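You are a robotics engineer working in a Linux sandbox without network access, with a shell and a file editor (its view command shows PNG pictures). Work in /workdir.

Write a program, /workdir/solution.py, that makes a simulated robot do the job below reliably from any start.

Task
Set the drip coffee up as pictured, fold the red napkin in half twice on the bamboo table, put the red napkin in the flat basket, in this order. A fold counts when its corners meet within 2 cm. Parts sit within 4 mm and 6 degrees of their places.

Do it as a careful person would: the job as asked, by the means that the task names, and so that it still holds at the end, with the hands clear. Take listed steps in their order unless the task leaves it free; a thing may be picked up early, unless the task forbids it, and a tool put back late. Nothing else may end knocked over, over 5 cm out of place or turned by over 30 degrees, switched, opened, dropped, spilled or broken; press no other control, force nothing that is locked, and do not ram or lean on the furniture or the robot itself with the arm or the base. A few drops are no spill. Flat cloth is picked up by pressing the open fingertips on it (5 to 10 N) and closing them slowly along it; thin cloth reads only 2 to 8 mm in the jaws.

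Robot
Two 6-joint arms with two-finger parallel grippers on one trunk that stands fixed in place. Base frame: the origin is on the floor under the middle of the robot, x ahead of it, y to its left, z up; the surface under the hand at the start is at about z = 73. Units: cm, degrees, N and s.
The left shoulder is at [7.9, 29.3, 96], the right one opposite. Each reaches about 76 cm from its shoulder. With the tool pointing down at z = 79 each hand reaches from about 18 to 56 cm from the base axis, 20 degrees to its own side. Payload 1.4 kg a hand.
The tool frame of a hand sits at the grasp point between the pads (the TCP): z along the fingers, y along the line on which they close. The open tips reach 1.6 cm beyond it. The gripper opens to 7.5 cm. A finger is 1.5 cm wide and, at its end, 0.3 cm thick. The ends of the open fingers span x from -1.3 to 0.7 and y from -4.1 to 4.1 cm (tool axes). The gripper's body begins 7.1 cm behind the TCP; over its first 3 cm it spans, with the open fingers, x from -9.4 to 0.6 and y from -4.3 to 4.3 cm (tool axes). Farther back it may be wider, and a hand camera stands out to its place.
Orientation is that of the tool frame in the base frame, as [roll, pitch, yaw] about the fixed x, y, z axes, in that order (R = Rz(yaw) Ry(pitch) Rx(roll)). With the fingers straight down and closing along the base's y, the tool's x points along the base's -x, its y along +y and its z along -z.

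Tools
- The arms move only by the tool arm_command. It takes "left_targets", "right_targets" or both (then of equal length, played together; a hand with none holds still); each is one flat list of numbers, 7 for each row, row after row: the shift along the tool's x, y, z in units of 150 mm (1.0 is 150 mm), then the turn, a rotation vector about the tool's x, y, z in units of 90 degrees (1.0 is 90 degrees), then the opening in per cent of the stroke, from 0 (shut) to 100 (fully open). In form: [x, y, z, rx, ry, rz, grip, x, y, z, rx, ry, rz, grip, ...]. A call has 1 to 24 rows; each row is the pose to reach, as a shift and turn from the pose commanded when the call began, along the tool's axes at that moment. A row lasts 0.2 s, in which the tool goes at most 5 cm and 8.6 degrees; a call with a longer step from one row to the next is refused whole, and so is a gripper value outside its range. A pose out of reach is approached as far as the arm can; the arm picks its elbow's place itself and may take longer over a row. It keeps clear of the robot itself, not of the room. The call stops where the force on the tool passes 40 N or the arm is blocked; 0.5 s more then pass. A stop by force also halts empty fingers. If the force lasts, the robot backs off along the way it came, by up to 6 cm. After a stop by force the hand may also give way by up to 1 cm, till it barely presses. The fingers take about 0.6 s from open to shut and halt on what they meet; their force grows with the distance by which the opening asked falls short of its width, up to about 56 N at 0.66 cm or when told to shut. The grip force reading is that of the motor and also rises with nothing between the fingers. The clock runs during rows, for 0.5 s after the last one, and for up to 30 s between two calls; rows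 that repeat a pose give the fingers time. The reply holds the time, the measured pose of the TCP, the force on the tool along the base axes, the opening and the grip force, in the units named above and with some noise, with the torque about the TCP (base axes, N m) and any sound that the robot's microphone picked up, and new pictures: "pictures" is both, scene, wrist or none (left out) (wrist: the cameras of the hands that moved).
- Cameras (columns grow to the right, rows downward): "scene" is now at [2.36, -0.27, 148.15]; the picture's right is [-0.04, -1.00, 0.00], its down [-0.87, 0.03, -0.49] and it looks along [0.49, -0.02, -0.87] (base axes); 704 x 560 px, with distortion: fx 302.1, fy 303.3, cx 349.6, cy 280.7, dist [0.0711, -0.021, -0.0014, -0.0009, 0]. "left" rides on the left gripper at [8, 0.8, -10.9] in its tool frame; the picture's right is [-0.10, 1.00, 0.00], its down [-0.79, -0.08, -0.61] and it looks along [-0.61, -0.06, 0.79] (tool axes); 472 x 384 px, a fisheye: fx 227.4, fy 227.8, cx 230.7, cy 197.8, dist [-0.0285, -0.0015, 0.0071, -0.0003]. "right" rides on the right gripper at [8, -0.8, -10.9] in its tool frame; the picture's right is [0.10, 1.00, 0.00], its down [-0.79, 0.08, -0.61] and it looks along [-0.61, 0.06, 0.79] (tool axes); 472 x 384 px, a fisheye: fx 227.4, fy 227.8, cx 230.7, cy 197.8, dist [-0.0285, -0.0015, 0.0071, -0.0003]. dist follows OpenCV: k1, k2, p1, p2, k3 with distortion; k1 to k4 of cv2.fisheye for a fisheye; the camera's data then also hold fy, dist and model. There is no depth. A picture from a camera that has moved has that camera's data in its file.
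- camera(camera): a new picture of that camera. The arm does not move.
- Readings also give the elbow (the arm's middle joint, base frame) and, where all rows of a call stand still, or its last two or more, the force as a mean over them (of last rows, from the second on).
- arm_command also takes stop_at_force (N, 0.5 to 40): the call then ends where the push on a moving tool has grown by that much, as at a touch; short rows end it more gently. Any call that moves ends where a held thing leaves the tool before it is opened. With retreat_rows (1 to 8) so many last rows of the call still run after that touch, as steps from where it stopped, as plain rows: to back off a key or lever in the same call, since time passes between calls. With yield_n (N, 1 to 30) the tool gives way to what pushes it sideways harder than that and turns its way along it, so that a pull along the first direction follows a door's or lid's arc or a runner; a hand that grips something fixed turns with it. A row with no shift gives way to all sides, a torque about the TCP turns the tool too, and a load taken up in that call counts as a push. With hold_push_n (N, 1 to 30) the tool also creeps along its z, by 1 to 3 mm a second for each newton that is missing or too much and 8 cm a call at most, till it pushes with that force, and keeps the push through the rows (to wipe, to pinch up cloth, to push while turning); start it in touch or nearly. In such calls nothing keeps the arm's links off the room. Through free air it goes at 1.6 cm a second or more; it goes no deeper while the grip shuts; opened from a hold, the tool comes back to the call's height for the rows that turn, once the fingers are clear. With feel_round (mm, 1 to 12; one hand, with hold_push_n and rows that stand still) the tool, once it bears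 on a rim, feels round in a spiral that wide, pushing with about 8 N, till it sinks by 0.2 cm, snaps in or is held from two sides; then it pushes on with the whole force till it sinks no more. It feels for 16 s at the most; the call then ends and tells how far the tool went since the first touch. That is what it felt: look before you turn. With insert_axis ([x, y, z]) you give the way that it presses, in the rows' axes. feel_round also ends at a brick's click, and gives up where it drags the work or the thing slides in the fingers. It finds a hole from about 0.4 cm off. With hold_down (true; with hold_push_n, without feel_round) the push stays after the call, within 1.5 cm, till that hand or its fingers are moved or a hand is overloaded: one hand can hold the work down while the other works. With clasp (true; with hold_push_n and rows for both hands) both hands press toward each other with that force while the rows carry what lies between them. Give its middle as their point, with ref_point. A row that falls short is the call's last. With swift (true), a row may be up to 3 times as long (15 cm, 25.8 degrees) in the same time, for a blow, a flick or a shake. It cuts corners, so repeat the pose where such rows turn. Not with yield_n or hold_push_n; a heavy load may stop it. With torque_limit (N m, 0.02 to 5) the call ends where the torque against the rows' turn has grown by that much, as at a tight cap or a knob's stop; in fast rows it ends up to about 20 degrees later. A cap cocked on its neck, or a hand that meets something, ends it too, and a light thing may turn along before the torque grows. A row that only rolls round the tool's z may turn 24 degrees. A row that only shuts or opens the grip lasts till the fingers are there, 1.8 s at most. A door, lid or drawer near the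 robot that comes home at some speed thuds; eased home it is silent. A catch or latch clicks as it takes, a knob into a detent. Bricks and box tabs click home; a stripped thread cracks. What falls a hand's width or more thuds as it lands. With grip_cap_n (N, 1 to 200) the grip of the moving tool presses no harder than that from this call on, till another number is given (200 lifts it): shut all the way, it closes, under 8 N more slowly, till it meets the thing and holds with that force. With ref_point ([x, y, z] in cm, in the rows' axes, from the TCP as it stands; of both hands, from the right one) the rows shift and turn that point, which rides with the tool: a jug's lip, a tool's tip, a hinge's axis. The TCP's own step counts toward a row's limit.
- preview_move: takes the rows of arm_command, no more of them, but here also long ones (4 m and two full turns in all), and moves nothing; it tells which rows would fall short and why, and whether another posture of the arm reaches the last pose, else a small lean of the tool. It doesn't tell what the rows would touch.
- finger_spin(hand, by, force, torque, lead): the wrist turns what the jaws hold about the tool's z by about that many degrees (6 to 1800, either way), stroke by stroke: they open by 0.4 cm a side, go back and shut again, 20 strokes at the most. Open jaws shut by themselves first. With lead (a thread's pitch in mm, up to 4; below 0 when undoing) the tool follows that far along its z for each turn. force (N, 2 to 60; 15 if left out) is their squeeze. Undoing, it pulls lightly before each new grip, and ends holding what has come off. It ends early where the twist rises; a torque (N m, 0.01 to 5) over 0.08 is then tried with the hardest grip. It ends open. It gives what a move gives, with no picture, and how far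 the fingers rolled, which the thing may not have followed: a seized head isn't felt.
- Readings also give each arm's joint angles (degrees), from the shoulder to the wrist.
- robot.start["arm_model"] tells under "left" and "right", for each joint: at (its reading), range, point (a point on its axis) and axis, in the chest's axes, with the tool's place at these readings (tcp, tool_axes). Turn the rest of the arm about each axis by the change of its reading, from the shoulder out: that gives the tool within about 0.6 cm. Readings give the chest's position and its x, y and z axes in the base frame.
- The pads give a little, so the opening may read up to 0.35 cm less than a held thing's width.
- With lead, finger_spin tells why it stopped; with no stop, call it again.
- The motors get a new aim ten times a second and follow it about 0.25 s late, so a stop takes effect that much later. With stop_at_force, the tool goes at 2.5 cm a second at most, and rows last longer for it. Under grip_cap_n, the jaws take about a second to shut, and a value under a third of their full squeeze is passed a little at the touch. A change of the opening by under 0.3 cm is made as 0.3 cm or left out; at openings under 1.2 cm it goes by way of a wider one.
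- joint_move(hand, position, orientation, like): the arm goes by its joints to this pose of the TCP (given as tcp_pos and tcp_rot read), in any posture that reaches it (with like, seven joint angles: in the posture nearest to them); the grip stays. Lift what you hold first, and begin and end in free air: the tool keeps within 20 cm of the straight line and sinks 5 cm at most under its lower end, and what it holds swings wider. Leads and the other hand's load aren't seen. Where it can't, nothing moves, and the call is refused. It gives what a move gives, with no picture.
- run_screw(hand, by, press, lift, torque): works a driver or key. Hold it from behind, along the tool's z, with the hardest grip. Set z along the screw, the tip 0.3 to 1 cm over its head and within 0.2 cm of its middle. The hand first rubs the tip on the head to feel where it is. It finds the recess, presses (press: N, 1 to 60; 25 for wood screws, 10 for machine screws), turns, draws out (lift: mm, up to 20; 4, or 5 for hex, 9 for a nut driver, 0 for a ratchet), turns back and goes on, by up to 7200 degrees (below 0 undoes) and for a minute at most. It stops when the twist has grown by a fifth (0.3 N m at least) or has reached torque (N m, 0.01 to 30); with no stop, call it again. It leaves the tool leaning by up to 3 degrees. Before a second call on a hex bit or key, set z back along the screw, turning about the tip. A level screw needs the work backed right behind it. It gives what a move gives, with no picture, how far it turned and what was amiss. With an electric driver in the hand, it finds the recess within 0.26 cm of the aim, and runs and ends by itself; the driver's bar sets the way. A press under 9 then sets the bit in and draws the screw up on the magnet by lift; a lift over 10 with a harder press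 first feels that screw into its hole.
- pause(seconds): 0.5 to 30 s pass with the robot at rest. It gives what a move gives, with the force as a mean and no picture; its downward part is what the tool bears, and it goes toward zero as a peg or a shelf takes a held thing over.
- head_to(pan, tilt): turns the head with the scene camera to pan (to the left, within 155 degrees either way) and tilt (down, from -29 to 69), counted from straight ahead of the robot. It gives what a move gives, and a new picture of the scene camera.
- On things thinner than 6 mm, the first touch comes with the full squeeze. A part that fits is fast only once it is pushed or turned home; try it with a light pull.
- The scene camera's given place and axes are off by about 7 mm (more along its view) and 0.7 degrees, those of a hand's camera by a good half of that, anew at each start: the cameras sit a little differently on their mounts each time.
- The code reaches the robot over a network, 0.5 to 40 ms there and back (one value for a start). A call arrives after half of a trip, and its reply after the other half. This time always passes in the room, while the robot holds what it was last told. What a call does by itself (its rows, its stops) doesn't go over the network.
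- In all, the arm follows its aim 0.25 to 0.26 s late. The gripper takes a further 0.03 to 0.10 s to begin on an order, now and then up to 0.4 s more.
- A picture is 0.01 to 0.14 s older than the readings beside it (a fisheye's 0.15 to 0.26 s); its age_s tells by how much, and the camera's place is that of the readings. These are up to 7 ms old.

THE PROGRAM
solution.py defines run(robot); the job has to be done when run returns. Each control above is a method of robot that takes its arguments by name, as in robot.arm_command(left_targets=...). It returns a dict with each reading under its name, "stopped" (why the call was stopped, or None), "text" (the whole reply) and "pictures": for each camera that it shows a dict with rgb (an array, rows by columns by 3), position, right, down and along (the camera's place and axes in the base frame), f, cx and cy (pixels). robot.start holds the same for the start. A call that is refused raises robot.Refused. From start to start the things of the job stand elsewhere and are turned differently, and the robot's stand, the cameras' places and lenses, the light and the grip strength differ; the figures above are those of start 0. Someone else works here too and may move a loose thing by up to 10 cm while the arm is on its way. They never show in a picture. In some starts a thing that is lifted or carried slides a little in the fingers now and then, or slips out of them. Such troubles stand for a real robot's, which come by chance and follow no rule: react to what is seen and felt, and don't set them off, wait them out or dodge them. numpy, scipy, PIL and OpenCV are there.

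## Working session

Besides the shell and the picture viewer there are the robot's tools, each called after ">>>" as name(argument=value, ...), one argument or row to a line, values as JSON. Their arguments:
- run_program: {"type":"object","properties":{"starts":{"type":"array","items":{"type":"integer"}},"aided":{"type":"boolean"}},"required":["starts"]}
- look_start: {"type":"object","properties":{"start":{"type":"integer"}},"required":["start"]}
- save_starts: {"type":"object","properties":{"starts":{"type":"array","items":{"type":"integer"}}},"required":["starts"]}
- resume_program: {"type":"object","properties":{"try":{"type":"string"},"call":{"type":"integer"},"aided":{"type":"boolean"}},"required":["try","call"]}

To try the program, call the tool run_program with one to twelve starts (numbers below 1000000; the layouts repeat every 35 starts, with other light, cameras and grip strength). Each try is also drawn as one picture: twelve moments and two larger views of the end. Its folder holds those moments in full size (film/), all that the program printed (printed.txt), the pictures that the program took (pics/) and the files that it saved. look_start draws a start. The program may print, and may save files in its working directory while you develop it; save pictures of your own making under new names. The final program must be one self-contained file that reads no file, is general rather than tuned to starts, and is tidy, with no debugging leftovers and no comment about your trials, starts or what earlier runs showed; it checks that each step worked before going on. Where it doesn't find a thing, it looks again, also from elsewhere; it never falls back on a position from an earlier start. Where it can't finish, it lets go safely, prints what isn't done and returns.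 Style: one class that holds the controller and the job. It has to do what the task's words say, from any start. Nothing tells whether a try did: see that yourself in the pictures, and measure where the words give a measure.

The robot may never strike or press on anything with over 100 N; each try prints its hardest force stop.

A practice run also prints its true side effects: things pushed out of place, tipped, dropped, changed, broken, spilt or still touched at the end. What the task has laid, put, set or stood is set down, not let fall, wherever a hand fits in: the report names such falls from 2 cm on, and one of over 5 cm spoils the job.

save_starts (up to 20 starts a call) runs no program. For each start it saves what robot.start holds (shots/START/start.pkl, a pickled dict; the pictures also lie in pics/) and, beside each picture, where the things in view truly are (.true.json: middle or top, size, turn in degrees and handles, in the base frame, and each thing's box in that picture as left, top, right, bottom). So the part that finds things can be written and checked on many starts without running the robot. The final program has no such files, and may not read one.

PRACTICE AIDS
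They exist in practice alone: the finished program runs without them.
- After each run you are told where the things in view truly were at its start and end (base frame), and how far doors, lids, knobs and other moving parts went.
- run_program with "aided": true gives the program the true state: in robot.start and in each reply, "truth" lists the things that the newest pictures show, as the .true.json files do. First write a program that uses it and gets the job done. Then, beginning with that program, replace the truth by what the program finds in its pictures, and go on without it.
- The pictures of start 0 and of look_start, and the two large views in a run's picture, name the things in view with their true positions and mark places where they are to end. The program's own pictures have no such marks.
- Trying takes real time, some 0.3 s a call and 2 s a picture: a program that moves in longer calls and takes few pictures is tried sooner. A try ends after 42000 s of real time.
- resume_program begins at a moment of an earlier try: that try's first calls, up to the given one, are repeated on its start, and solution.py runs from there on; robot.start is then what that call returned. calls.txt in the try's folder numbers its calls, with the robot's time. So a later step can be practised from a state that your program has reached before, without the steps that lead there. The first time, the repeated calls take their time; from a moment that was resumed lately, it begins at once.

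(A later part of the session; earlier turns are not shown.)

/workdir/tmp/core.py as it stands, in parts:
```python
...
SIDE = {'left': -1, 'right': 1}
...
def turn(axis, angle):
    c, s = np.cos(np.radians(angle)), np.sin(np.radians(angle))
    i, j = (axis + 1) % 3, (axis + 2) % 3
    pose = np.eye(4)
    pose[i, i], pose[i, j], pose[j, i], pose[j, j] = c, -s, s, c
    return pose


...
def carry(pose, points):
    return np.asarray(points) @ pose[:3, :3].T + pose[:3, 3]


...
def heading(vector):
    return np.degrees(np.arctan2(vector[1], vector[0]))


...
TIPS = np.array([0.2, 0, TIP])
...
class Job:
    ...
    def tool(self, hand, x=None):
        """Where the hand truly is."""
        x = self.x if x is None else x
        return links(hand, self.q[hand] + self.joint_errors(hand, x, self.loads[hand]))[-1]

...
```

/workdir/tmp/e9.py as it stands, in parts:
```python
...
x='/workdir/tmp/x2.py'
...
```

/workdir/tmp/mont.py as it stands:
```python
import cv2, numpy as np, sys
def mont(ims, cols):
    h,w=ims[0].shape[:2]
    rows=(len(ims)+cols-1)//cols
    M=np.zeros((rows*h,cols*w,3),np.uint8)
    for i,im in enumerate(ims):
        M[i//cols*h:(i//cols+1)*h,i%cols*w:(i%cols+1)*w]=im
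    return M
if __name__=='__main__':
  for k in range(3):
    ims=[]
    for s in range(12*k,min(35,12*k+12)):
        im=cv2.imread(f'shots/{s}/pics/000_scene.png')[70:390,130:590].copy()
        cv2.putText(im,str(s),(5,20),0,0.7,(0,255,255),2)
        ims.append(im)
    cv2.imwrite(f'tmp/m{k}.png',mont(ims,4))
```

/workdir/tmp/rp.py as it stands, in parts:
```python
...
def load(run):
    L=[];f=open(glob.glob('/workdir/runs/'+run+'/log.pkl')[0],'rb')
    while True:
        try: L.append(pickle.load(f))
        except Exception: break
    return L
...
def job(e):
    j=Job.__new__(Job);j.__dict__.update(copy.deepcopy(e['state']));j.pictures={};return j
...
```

```bash
cd /workdir/tmp && cat g2.py; python3 g2.py 034 035 036 | cut -c1-220; grep -n "def tips_pose" -A12 ../src/*.py; grep -n "^TIPS\|^PAD\|^CORNERS\|^PITCH" ../src/*.py
```

```text
# g2.py RUNs: fold 1: what the jaws hold (hang length, corner in the tool) against the flattened offsets
from rp import *
import re
for run in sys.argv[1:]:
  for d in sorted(glob.glob('/workdir/runs/'+run+'*')):
    L=load(d.split('/')[-1]);A=[e for e in L if e['where'].startswith('first') and e['cam']!='scene'];B=[e for e in L if e['where'].startswith('second') and e['cam']!='scene']
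    if not B: continue
    tc=lambda e:np.array(e['state']['truth']['red napkin']['own_corners'])
    H=[e for e in A if e['where'].endswith('lead')];o=d[-3:]
    miss=re.findall(r'@ pressed (.) obs \d+ miss \[ *(\S+) +(\S+) *\]',open(d+'/out.txt').read())
    R=turn(2,heading(tc(B[0])[3]-tc(B[0])[2]))[:3,:3];k=([i for i,e in enumerate(B) if e['where'].endswith('open_toward')]+[0])[0]-1
    for i,h in enumerate(SIDE):
        e=H[3];j=job(e);C=tc(e);T=carry(j.tool(h),TIPS)
        e2=[x for x in A if x['where'].endswith('open_toward')][0];e1=A[A.index(e2)-1];C1=tc(e1);T1=carry(job(e1).tool(h),TIPS)
        o+=' | %s miss %5s hang %.1f cz %.1f g%.2f  pre(%4.1f %4.1f) F1 %4.1f flat %4.1f'%(h[0],miss[i][1],30.3-(T[2]-C[3-i][2]),C[i][2]-T[2],j.reading[h+'_finger_gap'],((C1[i]-C1[3-i])@R)[1],C1[i][2]-73,((tc(B[0])[i]-tc(B[0])[3-i])@R)[1],((tc(B[k])[i]-tc(B[k])[3-i])@R)[1])
    print(o,open(d+'/out.txt').readline().strip()[:60].replace(' ','').replace("'",''))
612 | l miss    0. hang 4.5 cz 1.9 g0.17  pre(-5.9  3.9) F1 -1.4 flat -2.3 | r miss -0.07 hang 4.1 cz 0.4 g0.20  pre(-4.5  2.8) F1 -2.4 flat -1.8 {low2:5,over2:-1.2,thick:0.25,coffee:0,stop
616 | l miss  0.06 hang 4.0 cz 1.1 g0.20  pre(-4.9  3.0) F1 -1.6 flat -0.1 | r miss -0.02 hang 3.7 cz -0.4 g0.16  pre(-3.8  3.2) F1 -1.3 flat  0.7 {low2:2.5,fore2:1,over2:-0.4,coffee:0,stop
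621 | l miss  0.02 hang 4.3 cz 1.6 g0.21  pre(-5.7  3.5) F1 -1.6 flat -1.6 | r miss  0.11 hang 2.5 cz 1.5 g0.07  pre(-3.9  4.8) F1 -0.9 flat -0.3 {low2:5,over2:-1.2,order2:[[right],[left]],
628 | l miss -0.03 hang 4.2 cz 1.3 g0.20  pre(-5.7  3.1) F1  0.3 flat  0.2 | r miss  0.16 hang 3.6 cz -0.9 g0.20  pre(-4.3  2.9) F1 -0.9 flat -0.6 {thick:0.25,fore2:1,coffee:0,stop:2}
631 | l miss  0.02 hang 4.0 cz 1.3 g0.19  pre(-5.5  3.1) F1 -1.0 flat -0.6 | r miss  0.14 hang 4.4 cz -0.5 g0.19  pre(-3.9  2.9) F1 -1.4 flat -0.0 {coffee:0,stop:2}
636 | l miss  -0.2 hang 5.5 cz 2.7 g0.19  pre(-5.5  2.7) F1 -2.7 flat -1.6 | r miss  0.07 hang 2.9 cz -0.6 g0.19  pre(-4.0  3.2) F1  0.2 flat -9.3 {low2:5,over2:-1.2,coffee:0,stop:2}
639 | l miss  0.13 hang 3.8 cz 1.1 g0.20  pre(-5.7  3.3) F1  0.1 flat  0.2 | r miss  0.01 hang 3.9 cz -0.7 g0.16  pre(-4.4  2.5) F1 -2.3 flat -2.0 {coffee:0,stop:2}
642 | l miss -0.03 hang 3.5 cz 0.6 g0.18  pre(-5.2  3.3) F1  0.1 flat  0.3 | r miss  0.03 hang 4.5 cz -0.3 g0.18  pre(-3.9  3.0) F1 -0.8 flat -0.9 {order2:[[right],[left]],coffee:0,stop:2}
666 | l miss -0.08 hang 3.5 cz 0.5 g0.19  pre(-5.1  3.4) F1 -0.9 flat -0.7 | r miss -0.09 hang 3.6 cz -0.6 g0.19  pre(-3.7  2.7) F1 -1.5 flat -0.7 {low2:6.5,over2:-2.1}
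668 | l miss -0.08 hang 3.9 cz 1.0 g0.18  pre(-5.5  3.9) F1 -0.1 flat  0.5 | r miss -0.09 hang 4.0 cz -0.6 g0.20  pre(-3.7  2.9) F1  0.0 flat  0.8 {low2:6.5,over2:-2.1,inset3:6.5}
671 | l miss -0.06 hang 2.7 cz -0.1 g0.19  pre(-5.4  2.9) F1 -1.2 flat -0.9 | r miss -0.12 hang 3.9 cz -0.4 g0.19  pre(-3.9  2.8) F1 -0.9 flat -0.1 {low2:6.5,over2:-2.1}
672 | l miss -0.06 hang 5.0 cz 1.7 g0.18  pre(-2.4  2.9) F1 -0.2 flat -0.4 | r miss  0.09 hang 3.4 cz -0.5 g0.20  pre(-3.3  2.8) F1 -1.4 flat -1.2 {inset3:6.5}
674 | l miss -0.01 hang 3.9 cz 1.2 g0.19  pre(-9.3  3.7) F1 -4.2 flat -4.2 | r miss   -0. hang 4.2 cz -0.6 g0.19  pre(-4.5  3.1) F1 -2.0 flat -1.8 {low2:6.5,over2:-2.1,inset3:6.5}
675 | l miss  0.15 hang 4.0 cz 1.3 g0.21  pre(-5.7  3.4) F1 -1.0 flat -0.8 | r miss -0.03 hang 4.4 cz -1.0 g0.19  pre(-4.0  2.8) F1 -1.7 flat -0.9 {}
700 | l miss -0.08 hang 2.7 cz -0.3 g0.19  pre(-5.3  2.7) F1 -1.7 flat  0.2 | r miss  0.06 hang 3.5 cz -0.5 g0.19  pre(-3.8  2.7) F1 -1.1 flat -0.5 None
703 | l miss  0.01 hang 4.0 cz 1.3 g0.20  pre(-5.5  4.5) F1 -0.5 flat  1.8 | r miss -0.06 hang 3.6 cz -0.5 g0.20  pre(-3.4  2.8) F1  0.3 flat  0.6 None
705 | l miss -0.12 hang 4.3 cz 1.6 g0.19  pre(-5.4  4.3) F1 -0.8 flat -0.2 | r miss -0.03 hang 3.9 cz -0.7 g0.19  pre(-3.4  2.7) F1 -0.7 flat  0.6 None
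708 | l miss  0.02 hang 3.6 cz 0.6 g0.19  pre(-4.6  3.0) F1 -1.5 flat -0.6 | r miss  0.09 hang 3.1 cz -0.4 g0.19  pre(-3.2  2.9) F1 -0.3 flat  0.3 None
718 | l miss -0.17 hang 4.1 cz 1.5 g0.20  pre(-5.0  3.7) F1 -1.3 flat -0.1 | r miss  0.15 hang 2.8 cz -0.4 g0.18  pre(-3.4  2.8) F1 -0.7 flat  0.5 None
723 | l miss  0.02 hang 3.9 cz 1.4 g0.21  pre(-5.2  4.4) F1 -0.7 flat  0.5 | r miss    0. hang 3.2 cz -0.7 g0.19  pre(-3.1  2.5) F1 -0.3 flat  0.6 None
724 | l miss -0.07 hang 4.1 cz 1.4 g0.19  pre(-5.4  3.8) F1 -0.4 flat  0.5 | r miss  0.17 hang 4.0 cz -0.3 g0.19  pre(-3.4  3.0) F1 -0.0 flat  2.0 None
727 | l miss  0.13 hang 5.7 cz 2.9 g0.19  pre(-5.6  4.8) F1 -0.9 flat -0.6 | r miss -0.06 hang 2.9 cz -0.2 g0.19  pre(-3.5  2.9) F1 -0.8 flat  0.4 None
../src/40_plan.py:46:def tips_pose(spot, yaw, lean, roll=0.0):
../src/40_plan.py-47-    """The tool's pose with its fingertips at a spot; a roll tilts it sideways."""
../src/40_plan.py-48-    return shift(*spot) @ turn(2, yaw) @ turn(0, roll) @ turn(1, 180 - lean) @ shift(*-TIPS)
../src/40_plan.py-49-
../src/40_plan.py-50-
../src/40_plan.py-51-def distance(balls, name, pose):
../src/40_plan.py-52-    """The least distance of balls (x, y, z, radius in the last axis) from a thing."""
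../src/40_plan.py-53-    points = carry(invert(pose), balls[..., :3])
../src/40_plan.py-54-    least = np.inf
../src/40_plan.py-55-    for radius, bottom, top, *straight in BODIES.get(name) or SLABS[name]:
../src/40_plan.py-56-        out = norm(np.maximum(abs(points[..., :2]) - (straight or 0), 0), axis=-1) - radius
../src/40_plan.py-57-        up = np.maximum(points[..., 2] - top, bottom - points[..., 2])
../src/40_plan.py-58-        gap = np.hypot(np.maximum(out, 0), np.maximum(up, 0)) + np.minimum(np.maximum(out, up), 0)
../src/20_shapes.py:50:CORNERS = np.array([[-15.44, 15.12, 0.15], [-14.91, -15.12, 0.15], [15.45, -15.12, 0.15], [14.9, 15.12, 0.15]])
../src/35_search.py:57:PITCH = 0.2
../src/40_plan.py:11:PAD = np.array([-0.35, 0, 0.9])
../src/40_plan.py:12:TIPS = np.array([0.2, 0, TIP])
```

```bash
cd /workdir/tmp && cat f11.py; python3 f11.py -3,-1,0,1 036_700 036_703 036_705 036_723 036_724 036_727
```

```text
# f11.py offs runs : both wrist pictures round the release of fold 1 (0 = opened)
from rp import *
ims=[];offs=[int(v) for v in sys.argv[1].split(',')]
for run in sys.argv[2:]:
  LL=load(run.replace('_','_start'))
  for cam in 'lr':
    L=[e for e in LL if e['where'].startswith('first') and e['cam'][0]==cam]
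    k=[i for i,e in enumerate(L) if 'open_t' in e['where']][0]
    for i in offs:
        e=L[min(k+i,len(L)-1)];im=pic(e)['rgb'][...,::-1][60:250,110:360][::-1,::-1].copy()
        im=np.clip(im*(170/np.quantile(im,.8)),0,255).astype('u1')
        cv2.putText(im,'%s%s:%d %s'%(run[4:],cam,e['i'],e['where'].split('>')[-1][:6]),(3,14),0,.5,(0,0,255),1);ims.append(im)
cv2.imwrite('/workdir/tmp/a.png',mont(ims,len(offs)*2))
```

View /workdir/tmp/a.png

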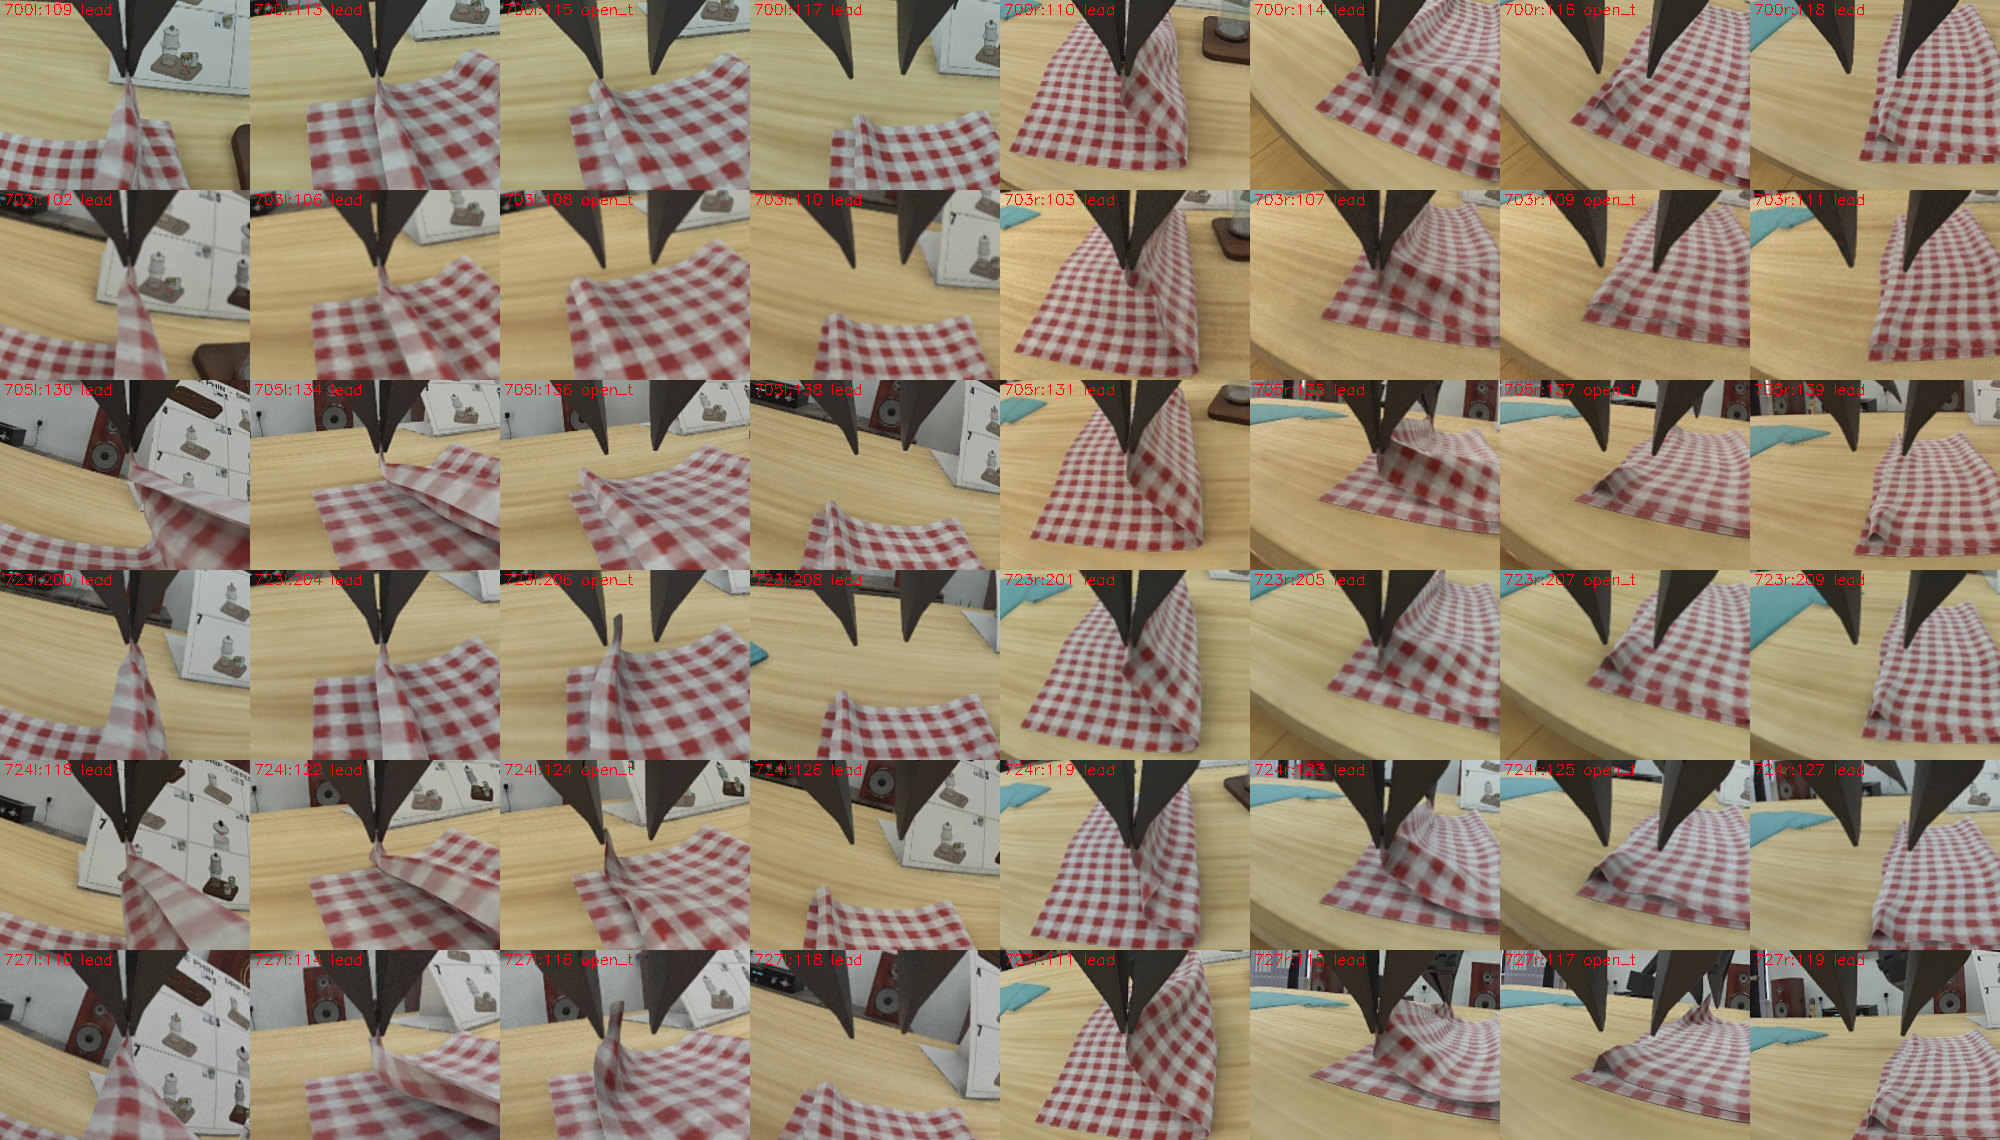

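```bash
cd /workdir/tmp && cat > g8.py <<'E'
# g8.py RUNs: fold 1: leans at pinch and release against what the corner does
from rp import *
rows={h:[] for h in SIDE}
for run in sys.argv[1:]:
  for d in sorted(glob.glob('/workdir/runs/'+run+'*')):
    L=load(d.split('/')[-1]);A=[e for e in L if e['where'].startswith('first') and e['cam']!='scene'];B=[e for e in L if e['where'].startswith('second') and e['cam']!='scene']
    if not B: continue
    tc=lambda e:np.array(e['state']['truth']['red napkin']['own_corners']);o=d[-3:]
    R=turn(2,heading(tc(B[0])[3]-tc(B[0])[2]))[:3,:3];k=([i for i,e in enumerate(B) if e['where'].endswith('open_toward')]+[0])[0]-1
    e0=[x for x in A if x['where'].endswith('rise')][0];e2=[x for x in A if x['where'].endswith('open_toward')][0];e1=A[A.index(e2)-1]
    for i,h in enumerate(SIDE):
        C1=tc(e1);T1=carry(job(e1).tool(h),TIPS);t0,t1=e0['state']['tilts'][h],e1['state']['tilts'][h]
        pre=(C1[i]-C1[3-i])@R;F1=(tc(B[0])[i]-tc(B[0])[3-i])@R;fl=(tc(B[k])[i]-tc(B[k])[3-i])@R
        o+=' | %s sw%3.0f>%3.0f ln%3.0f>%3.0f cz0 %4.1f tip z%.1f c-tip z %4.1f pre %4.1f,%4.1f F1 %4.1f,%4.1f flat %4.1f'%(h[0],t0[0],t1[0],t0[1],t1[1],tc(e0)[i][2]-carry(job(e0).tool(h),TIPS)[2],T1[2]-73,C1[i][2]-T1[2],*pre[:2],*(F1-pre)[:2],(fl-pre)[1])
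    print(o)
E
python3 g8.py 034 035 036
```

```text
612 | l sw  0>-24 ln  7> 40 cz0  0.2 tip z2.9 c-tip z  1.0 pre -0.2,-5.9 F1  0.5, 4.5 flat  3.5 | r sw  0> 18 ln  7> 40 cz0  0.7 tip z2.9 c-tip z -0.1 pre  1.5,-4.5 F1 -0.1, 2.2 flat  2.7
616 | l sw  0> -9 ln  7> 34 cz0  0.1 tip z2.2 c-tip z  0.8 pre  0.1,-4.9 F1  0.6, 3.3 flat  4.9 | r sw  0>  6 ln  7> 28 cz0 -0.1 tip z3.5 c-tip z -0.3 pre  1.5,-3.8 F1  0.2, 2.5 flat  4.6
621 | l sw -3>-15 ln  7> 31 cz0  0.0 tip z2.6 c-tip z  0.9 pre  0.4,-5.7 F1  0.6, 4.1 flat  4.0 | r sw -9> 24 ln  7> 22 cz0  1.7 tip z3.2 c-tip z  1.6 pre  1.8,-3.9 F1 -0.1, 3.0 flat  3.6
628 | l sw  0>-15 ln  7> 25 cz0  0.1 tip z2.5 c-tip z  0.6 pre  0.3,-5.7 F1 -0.6, 6.0 flat  5.9 | r sw  0> 18 ln  7> 16 cz0 -0.0 tip z3.2 c-tip z -0.3 pre  0.9,-4.3 F1 -0.2, 3.4 flat  3.6
631 | l sw  0> -9 ln  7> 28 cz0  0.1 tip z2.5 c-tip z  0.6 pre -0.0,-5.5 F1  0.2, 4.6 flat  5.0 | r sw  0>  0 ln  7> 19 cz0  0.1 tip z3.3 c-tip z -0.4 pre  0.7,-3.9 F1  0.7, 2.5 flat  3.9
636 | l sw  0>-24 ln  7> 34 cz0  0.5 tip z1.6 c-tip z  1.1 pre  0.9,-5.5 F1  1.0, 2.8 flat  4.0 | r sw  0>  9 ln  7> 22 cz0  0.0 tip z3.5 c-tip z -0.3 pre  2.2,-4.0 F1  1.0, 4.2 flat -5.3
639 | l sw  0>-27 ln  7> 37 cz0 -0.1 tip z2.4 c-tip z  0.9 pre -0.5,-5.7 F1 -0.8, 5.8 flat  5.8 | r sw  0> 18 ln  7> 34 cz0  0.1 tip z2.9 c-tip z -0.4 pre  1.2,-4.4 F1 -1.1, 2.2 flat  2.4
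642 | l sw  0> -6 ln  7> 28 cz0 -0.1 tip z2.6 c-tip z  0.7 pre  0.1,-5.2 F1 -0.7, 5.4 flat  5.5 | r sw  0>  6 ln  7> 22 cz0  0.0 tip z3.4 c-tip z -0.4 pre  0.8,-3.9 F1 -0.5, 3.1 flat  2.9
666 | l sw  0>-15 ln  7> 31 cz0 -0.1 tip z2.6 c-tip z  0.8 pre  0.0,-5.1 F1 -0.3, 4.2 flat  4.4 | r sw  0>  6 ln  7> 25 cz0 -0.1 tip z3.3 c-tip z -0.6 pre  1.3,-3.7 F1 -0.5, 2.3 flat  3.0
668 | l sw  0>-18 ln  7> 28 cz0 -0.0 tip z2.9 c-tip z  1.0 pre  0.1,-5.5 F1 -0.2, 5.5 flat  6.0 | r sw  0>  6 ln  7> 22 cz0 -0.1 tip z3.3 c-tip z -0.4 pre  0.9,-3.7 F1  0.1, 3.7 flat  4.6
671 | l sw  0>-18 ln  7> 25 cz0 -0.3 tip z2.5 c-tip z  0.4 pre  0.2,-5.4 F1  0.2, 4.2 flat  4.5 | r sw  0> 24 ln  7> 16 cz0  0.1 tip z3.2 c-tip z -0.4 pre  1.4,-3.9 F1 -0.2, 3.1 flat  3.8
672 | l sw-21> 27 ln  1> 10 cz0  0.5 tip z2.6 c-tip z  0.3 pre -3.7,-2.4 F1  2.1, 2.2 flat  2.0 | r sw-27>-48 ln -8> -5 cz0 -0.0 tip z3.0 c-tip z -0.2 pre  1.5,-3.3 F1 -1.1, 1.8 flat  2.1
674 | l sw  0>-33 ln  7> 43 cz0 -0.1 tip z2.5 c-tip z  1.2 pre -0.6,-9.3 F1  0.4, 5.1 flat  5.1 | r sw  0> 18 ln  7> 40 cz0 -0.0 tip z3.8 c-tip z -0.7 pre  2.0,-4.5 F1 -0.7, 2.4 flat  2.6
675 | l sw  0>-15 ln  7> 31 cz0  0.1 tip z2.6 c-tip z  0.8 pre  0.1,-5.7 F1 -0.1, 4.7 flat  4.9 | r sw  0> 18 ln  7> 22 cz0 -0.1 tip z3.2 c-tip z -0.4 pre  1.2,-4.0 F1 -0.1, 2.3 flat  3.1
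700 | l sw -0>-15 ln  7> 30 cz0 -0.5 tip z2.6 c-tip z  0.1 pre  0.4,-5.3 F1  0.4, 3.6 flat  5.5 | r sw -0> 22 ln  7> 18 cz0  0.0 tip z3.3 c-tip z -0.6 pre  1.9,-3.8 F1 -0.4, 2.7 flat  3.3
703 | l sw  0>-16 ln  7> 31 cz0  0.0 tip z3.3 c-tip z  1.2 pre  0.5,-5.5 F1 -0.1, 5.1 flat  7.3 | r sw  0>  7 ln  7> 27 cz0  0.0 tip z3.2 c-tip z -0.4 pre  1.6,-3.4 F1 -0.1, 3.7 flat  4.0
705 | l sw -0>-22 ln  7> 42 cz0 -0.2 tip z2.8 c-tip z  1.5 pre -0.5,-5.4 F1  0.5, 4.6 flat  5.2 | r sw -0> 12 ln  7> 40 cz0  0.1 tip z3.5 c-tip z -0.8 pre  1.9,-3.4 F1 -0.8, 2.6 flat  4.0
708 | l sw -3> -1 ln  7> 21 cz0  0.1 tip z2.7 c-tip z  0.3 pre  0.6,-4.6 F1  0.1, 3.1 flat  4.1 | r sw -0>  1 ln  7> 11 cz0  0.0 tip z3.1 c-tip z -0.2 pre  1.4,-3.2 F1  0.1, 2.9 flat  3.5
718 | l sw  0> -8 ln  7> 41 cz0 -0.1 tip z2.6 c-tip z  1.1 pre  0.2,-5.0 F1  0.6, 3.6 flat  4.8 | r sw -4> 21 ln 19> 43 cz0  0.3 tip z3.2 c-tip z -0.4 pre  1.6,-3.4 F1 -0.2, 2.7 flat  3.9
723 | l sw -0>-13 ln  7> 28 cz0  0.2 tip z3.1 c-tip z  1.3 pre  0.7,-5.2 F1 -0.0, 4.5 flat  5.7 | r sw -0> 11 ln  7> 25 cz0 -0.1 tip z3.3 c-tip z -0.8 pre  1.9,-3.1 F1 -0.4, 2.9 flat  3.7
724 | l sw  0>-22 ln  7> 42 cz0 -0.1 tip z2.6 c-tip z  1.2 pre -0.2,-5.4 F1  0.3, 5.0 flat  5.9 | r sw  0> 11 ln  7> 38 cz0 -0.0 tip z3.6 c-tip z -0.6 pre  1.8,-3.4 F1 -0.7, 3.3 flat  5.4
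727 | l sw -0>-26 ln  7> 47 cz0  0.2 tip z2.9 c-tip z  1.9 pre -0.4,-5.6 F1  1.1, 4.6 flat  4.9 | r sw -0> 14 ln  7> 46 cz0  0.3 tip z3.3 c-tip z -0.4 pre  2.1,-3.5 F1 -0.8, 2.7 flat  4.0
```

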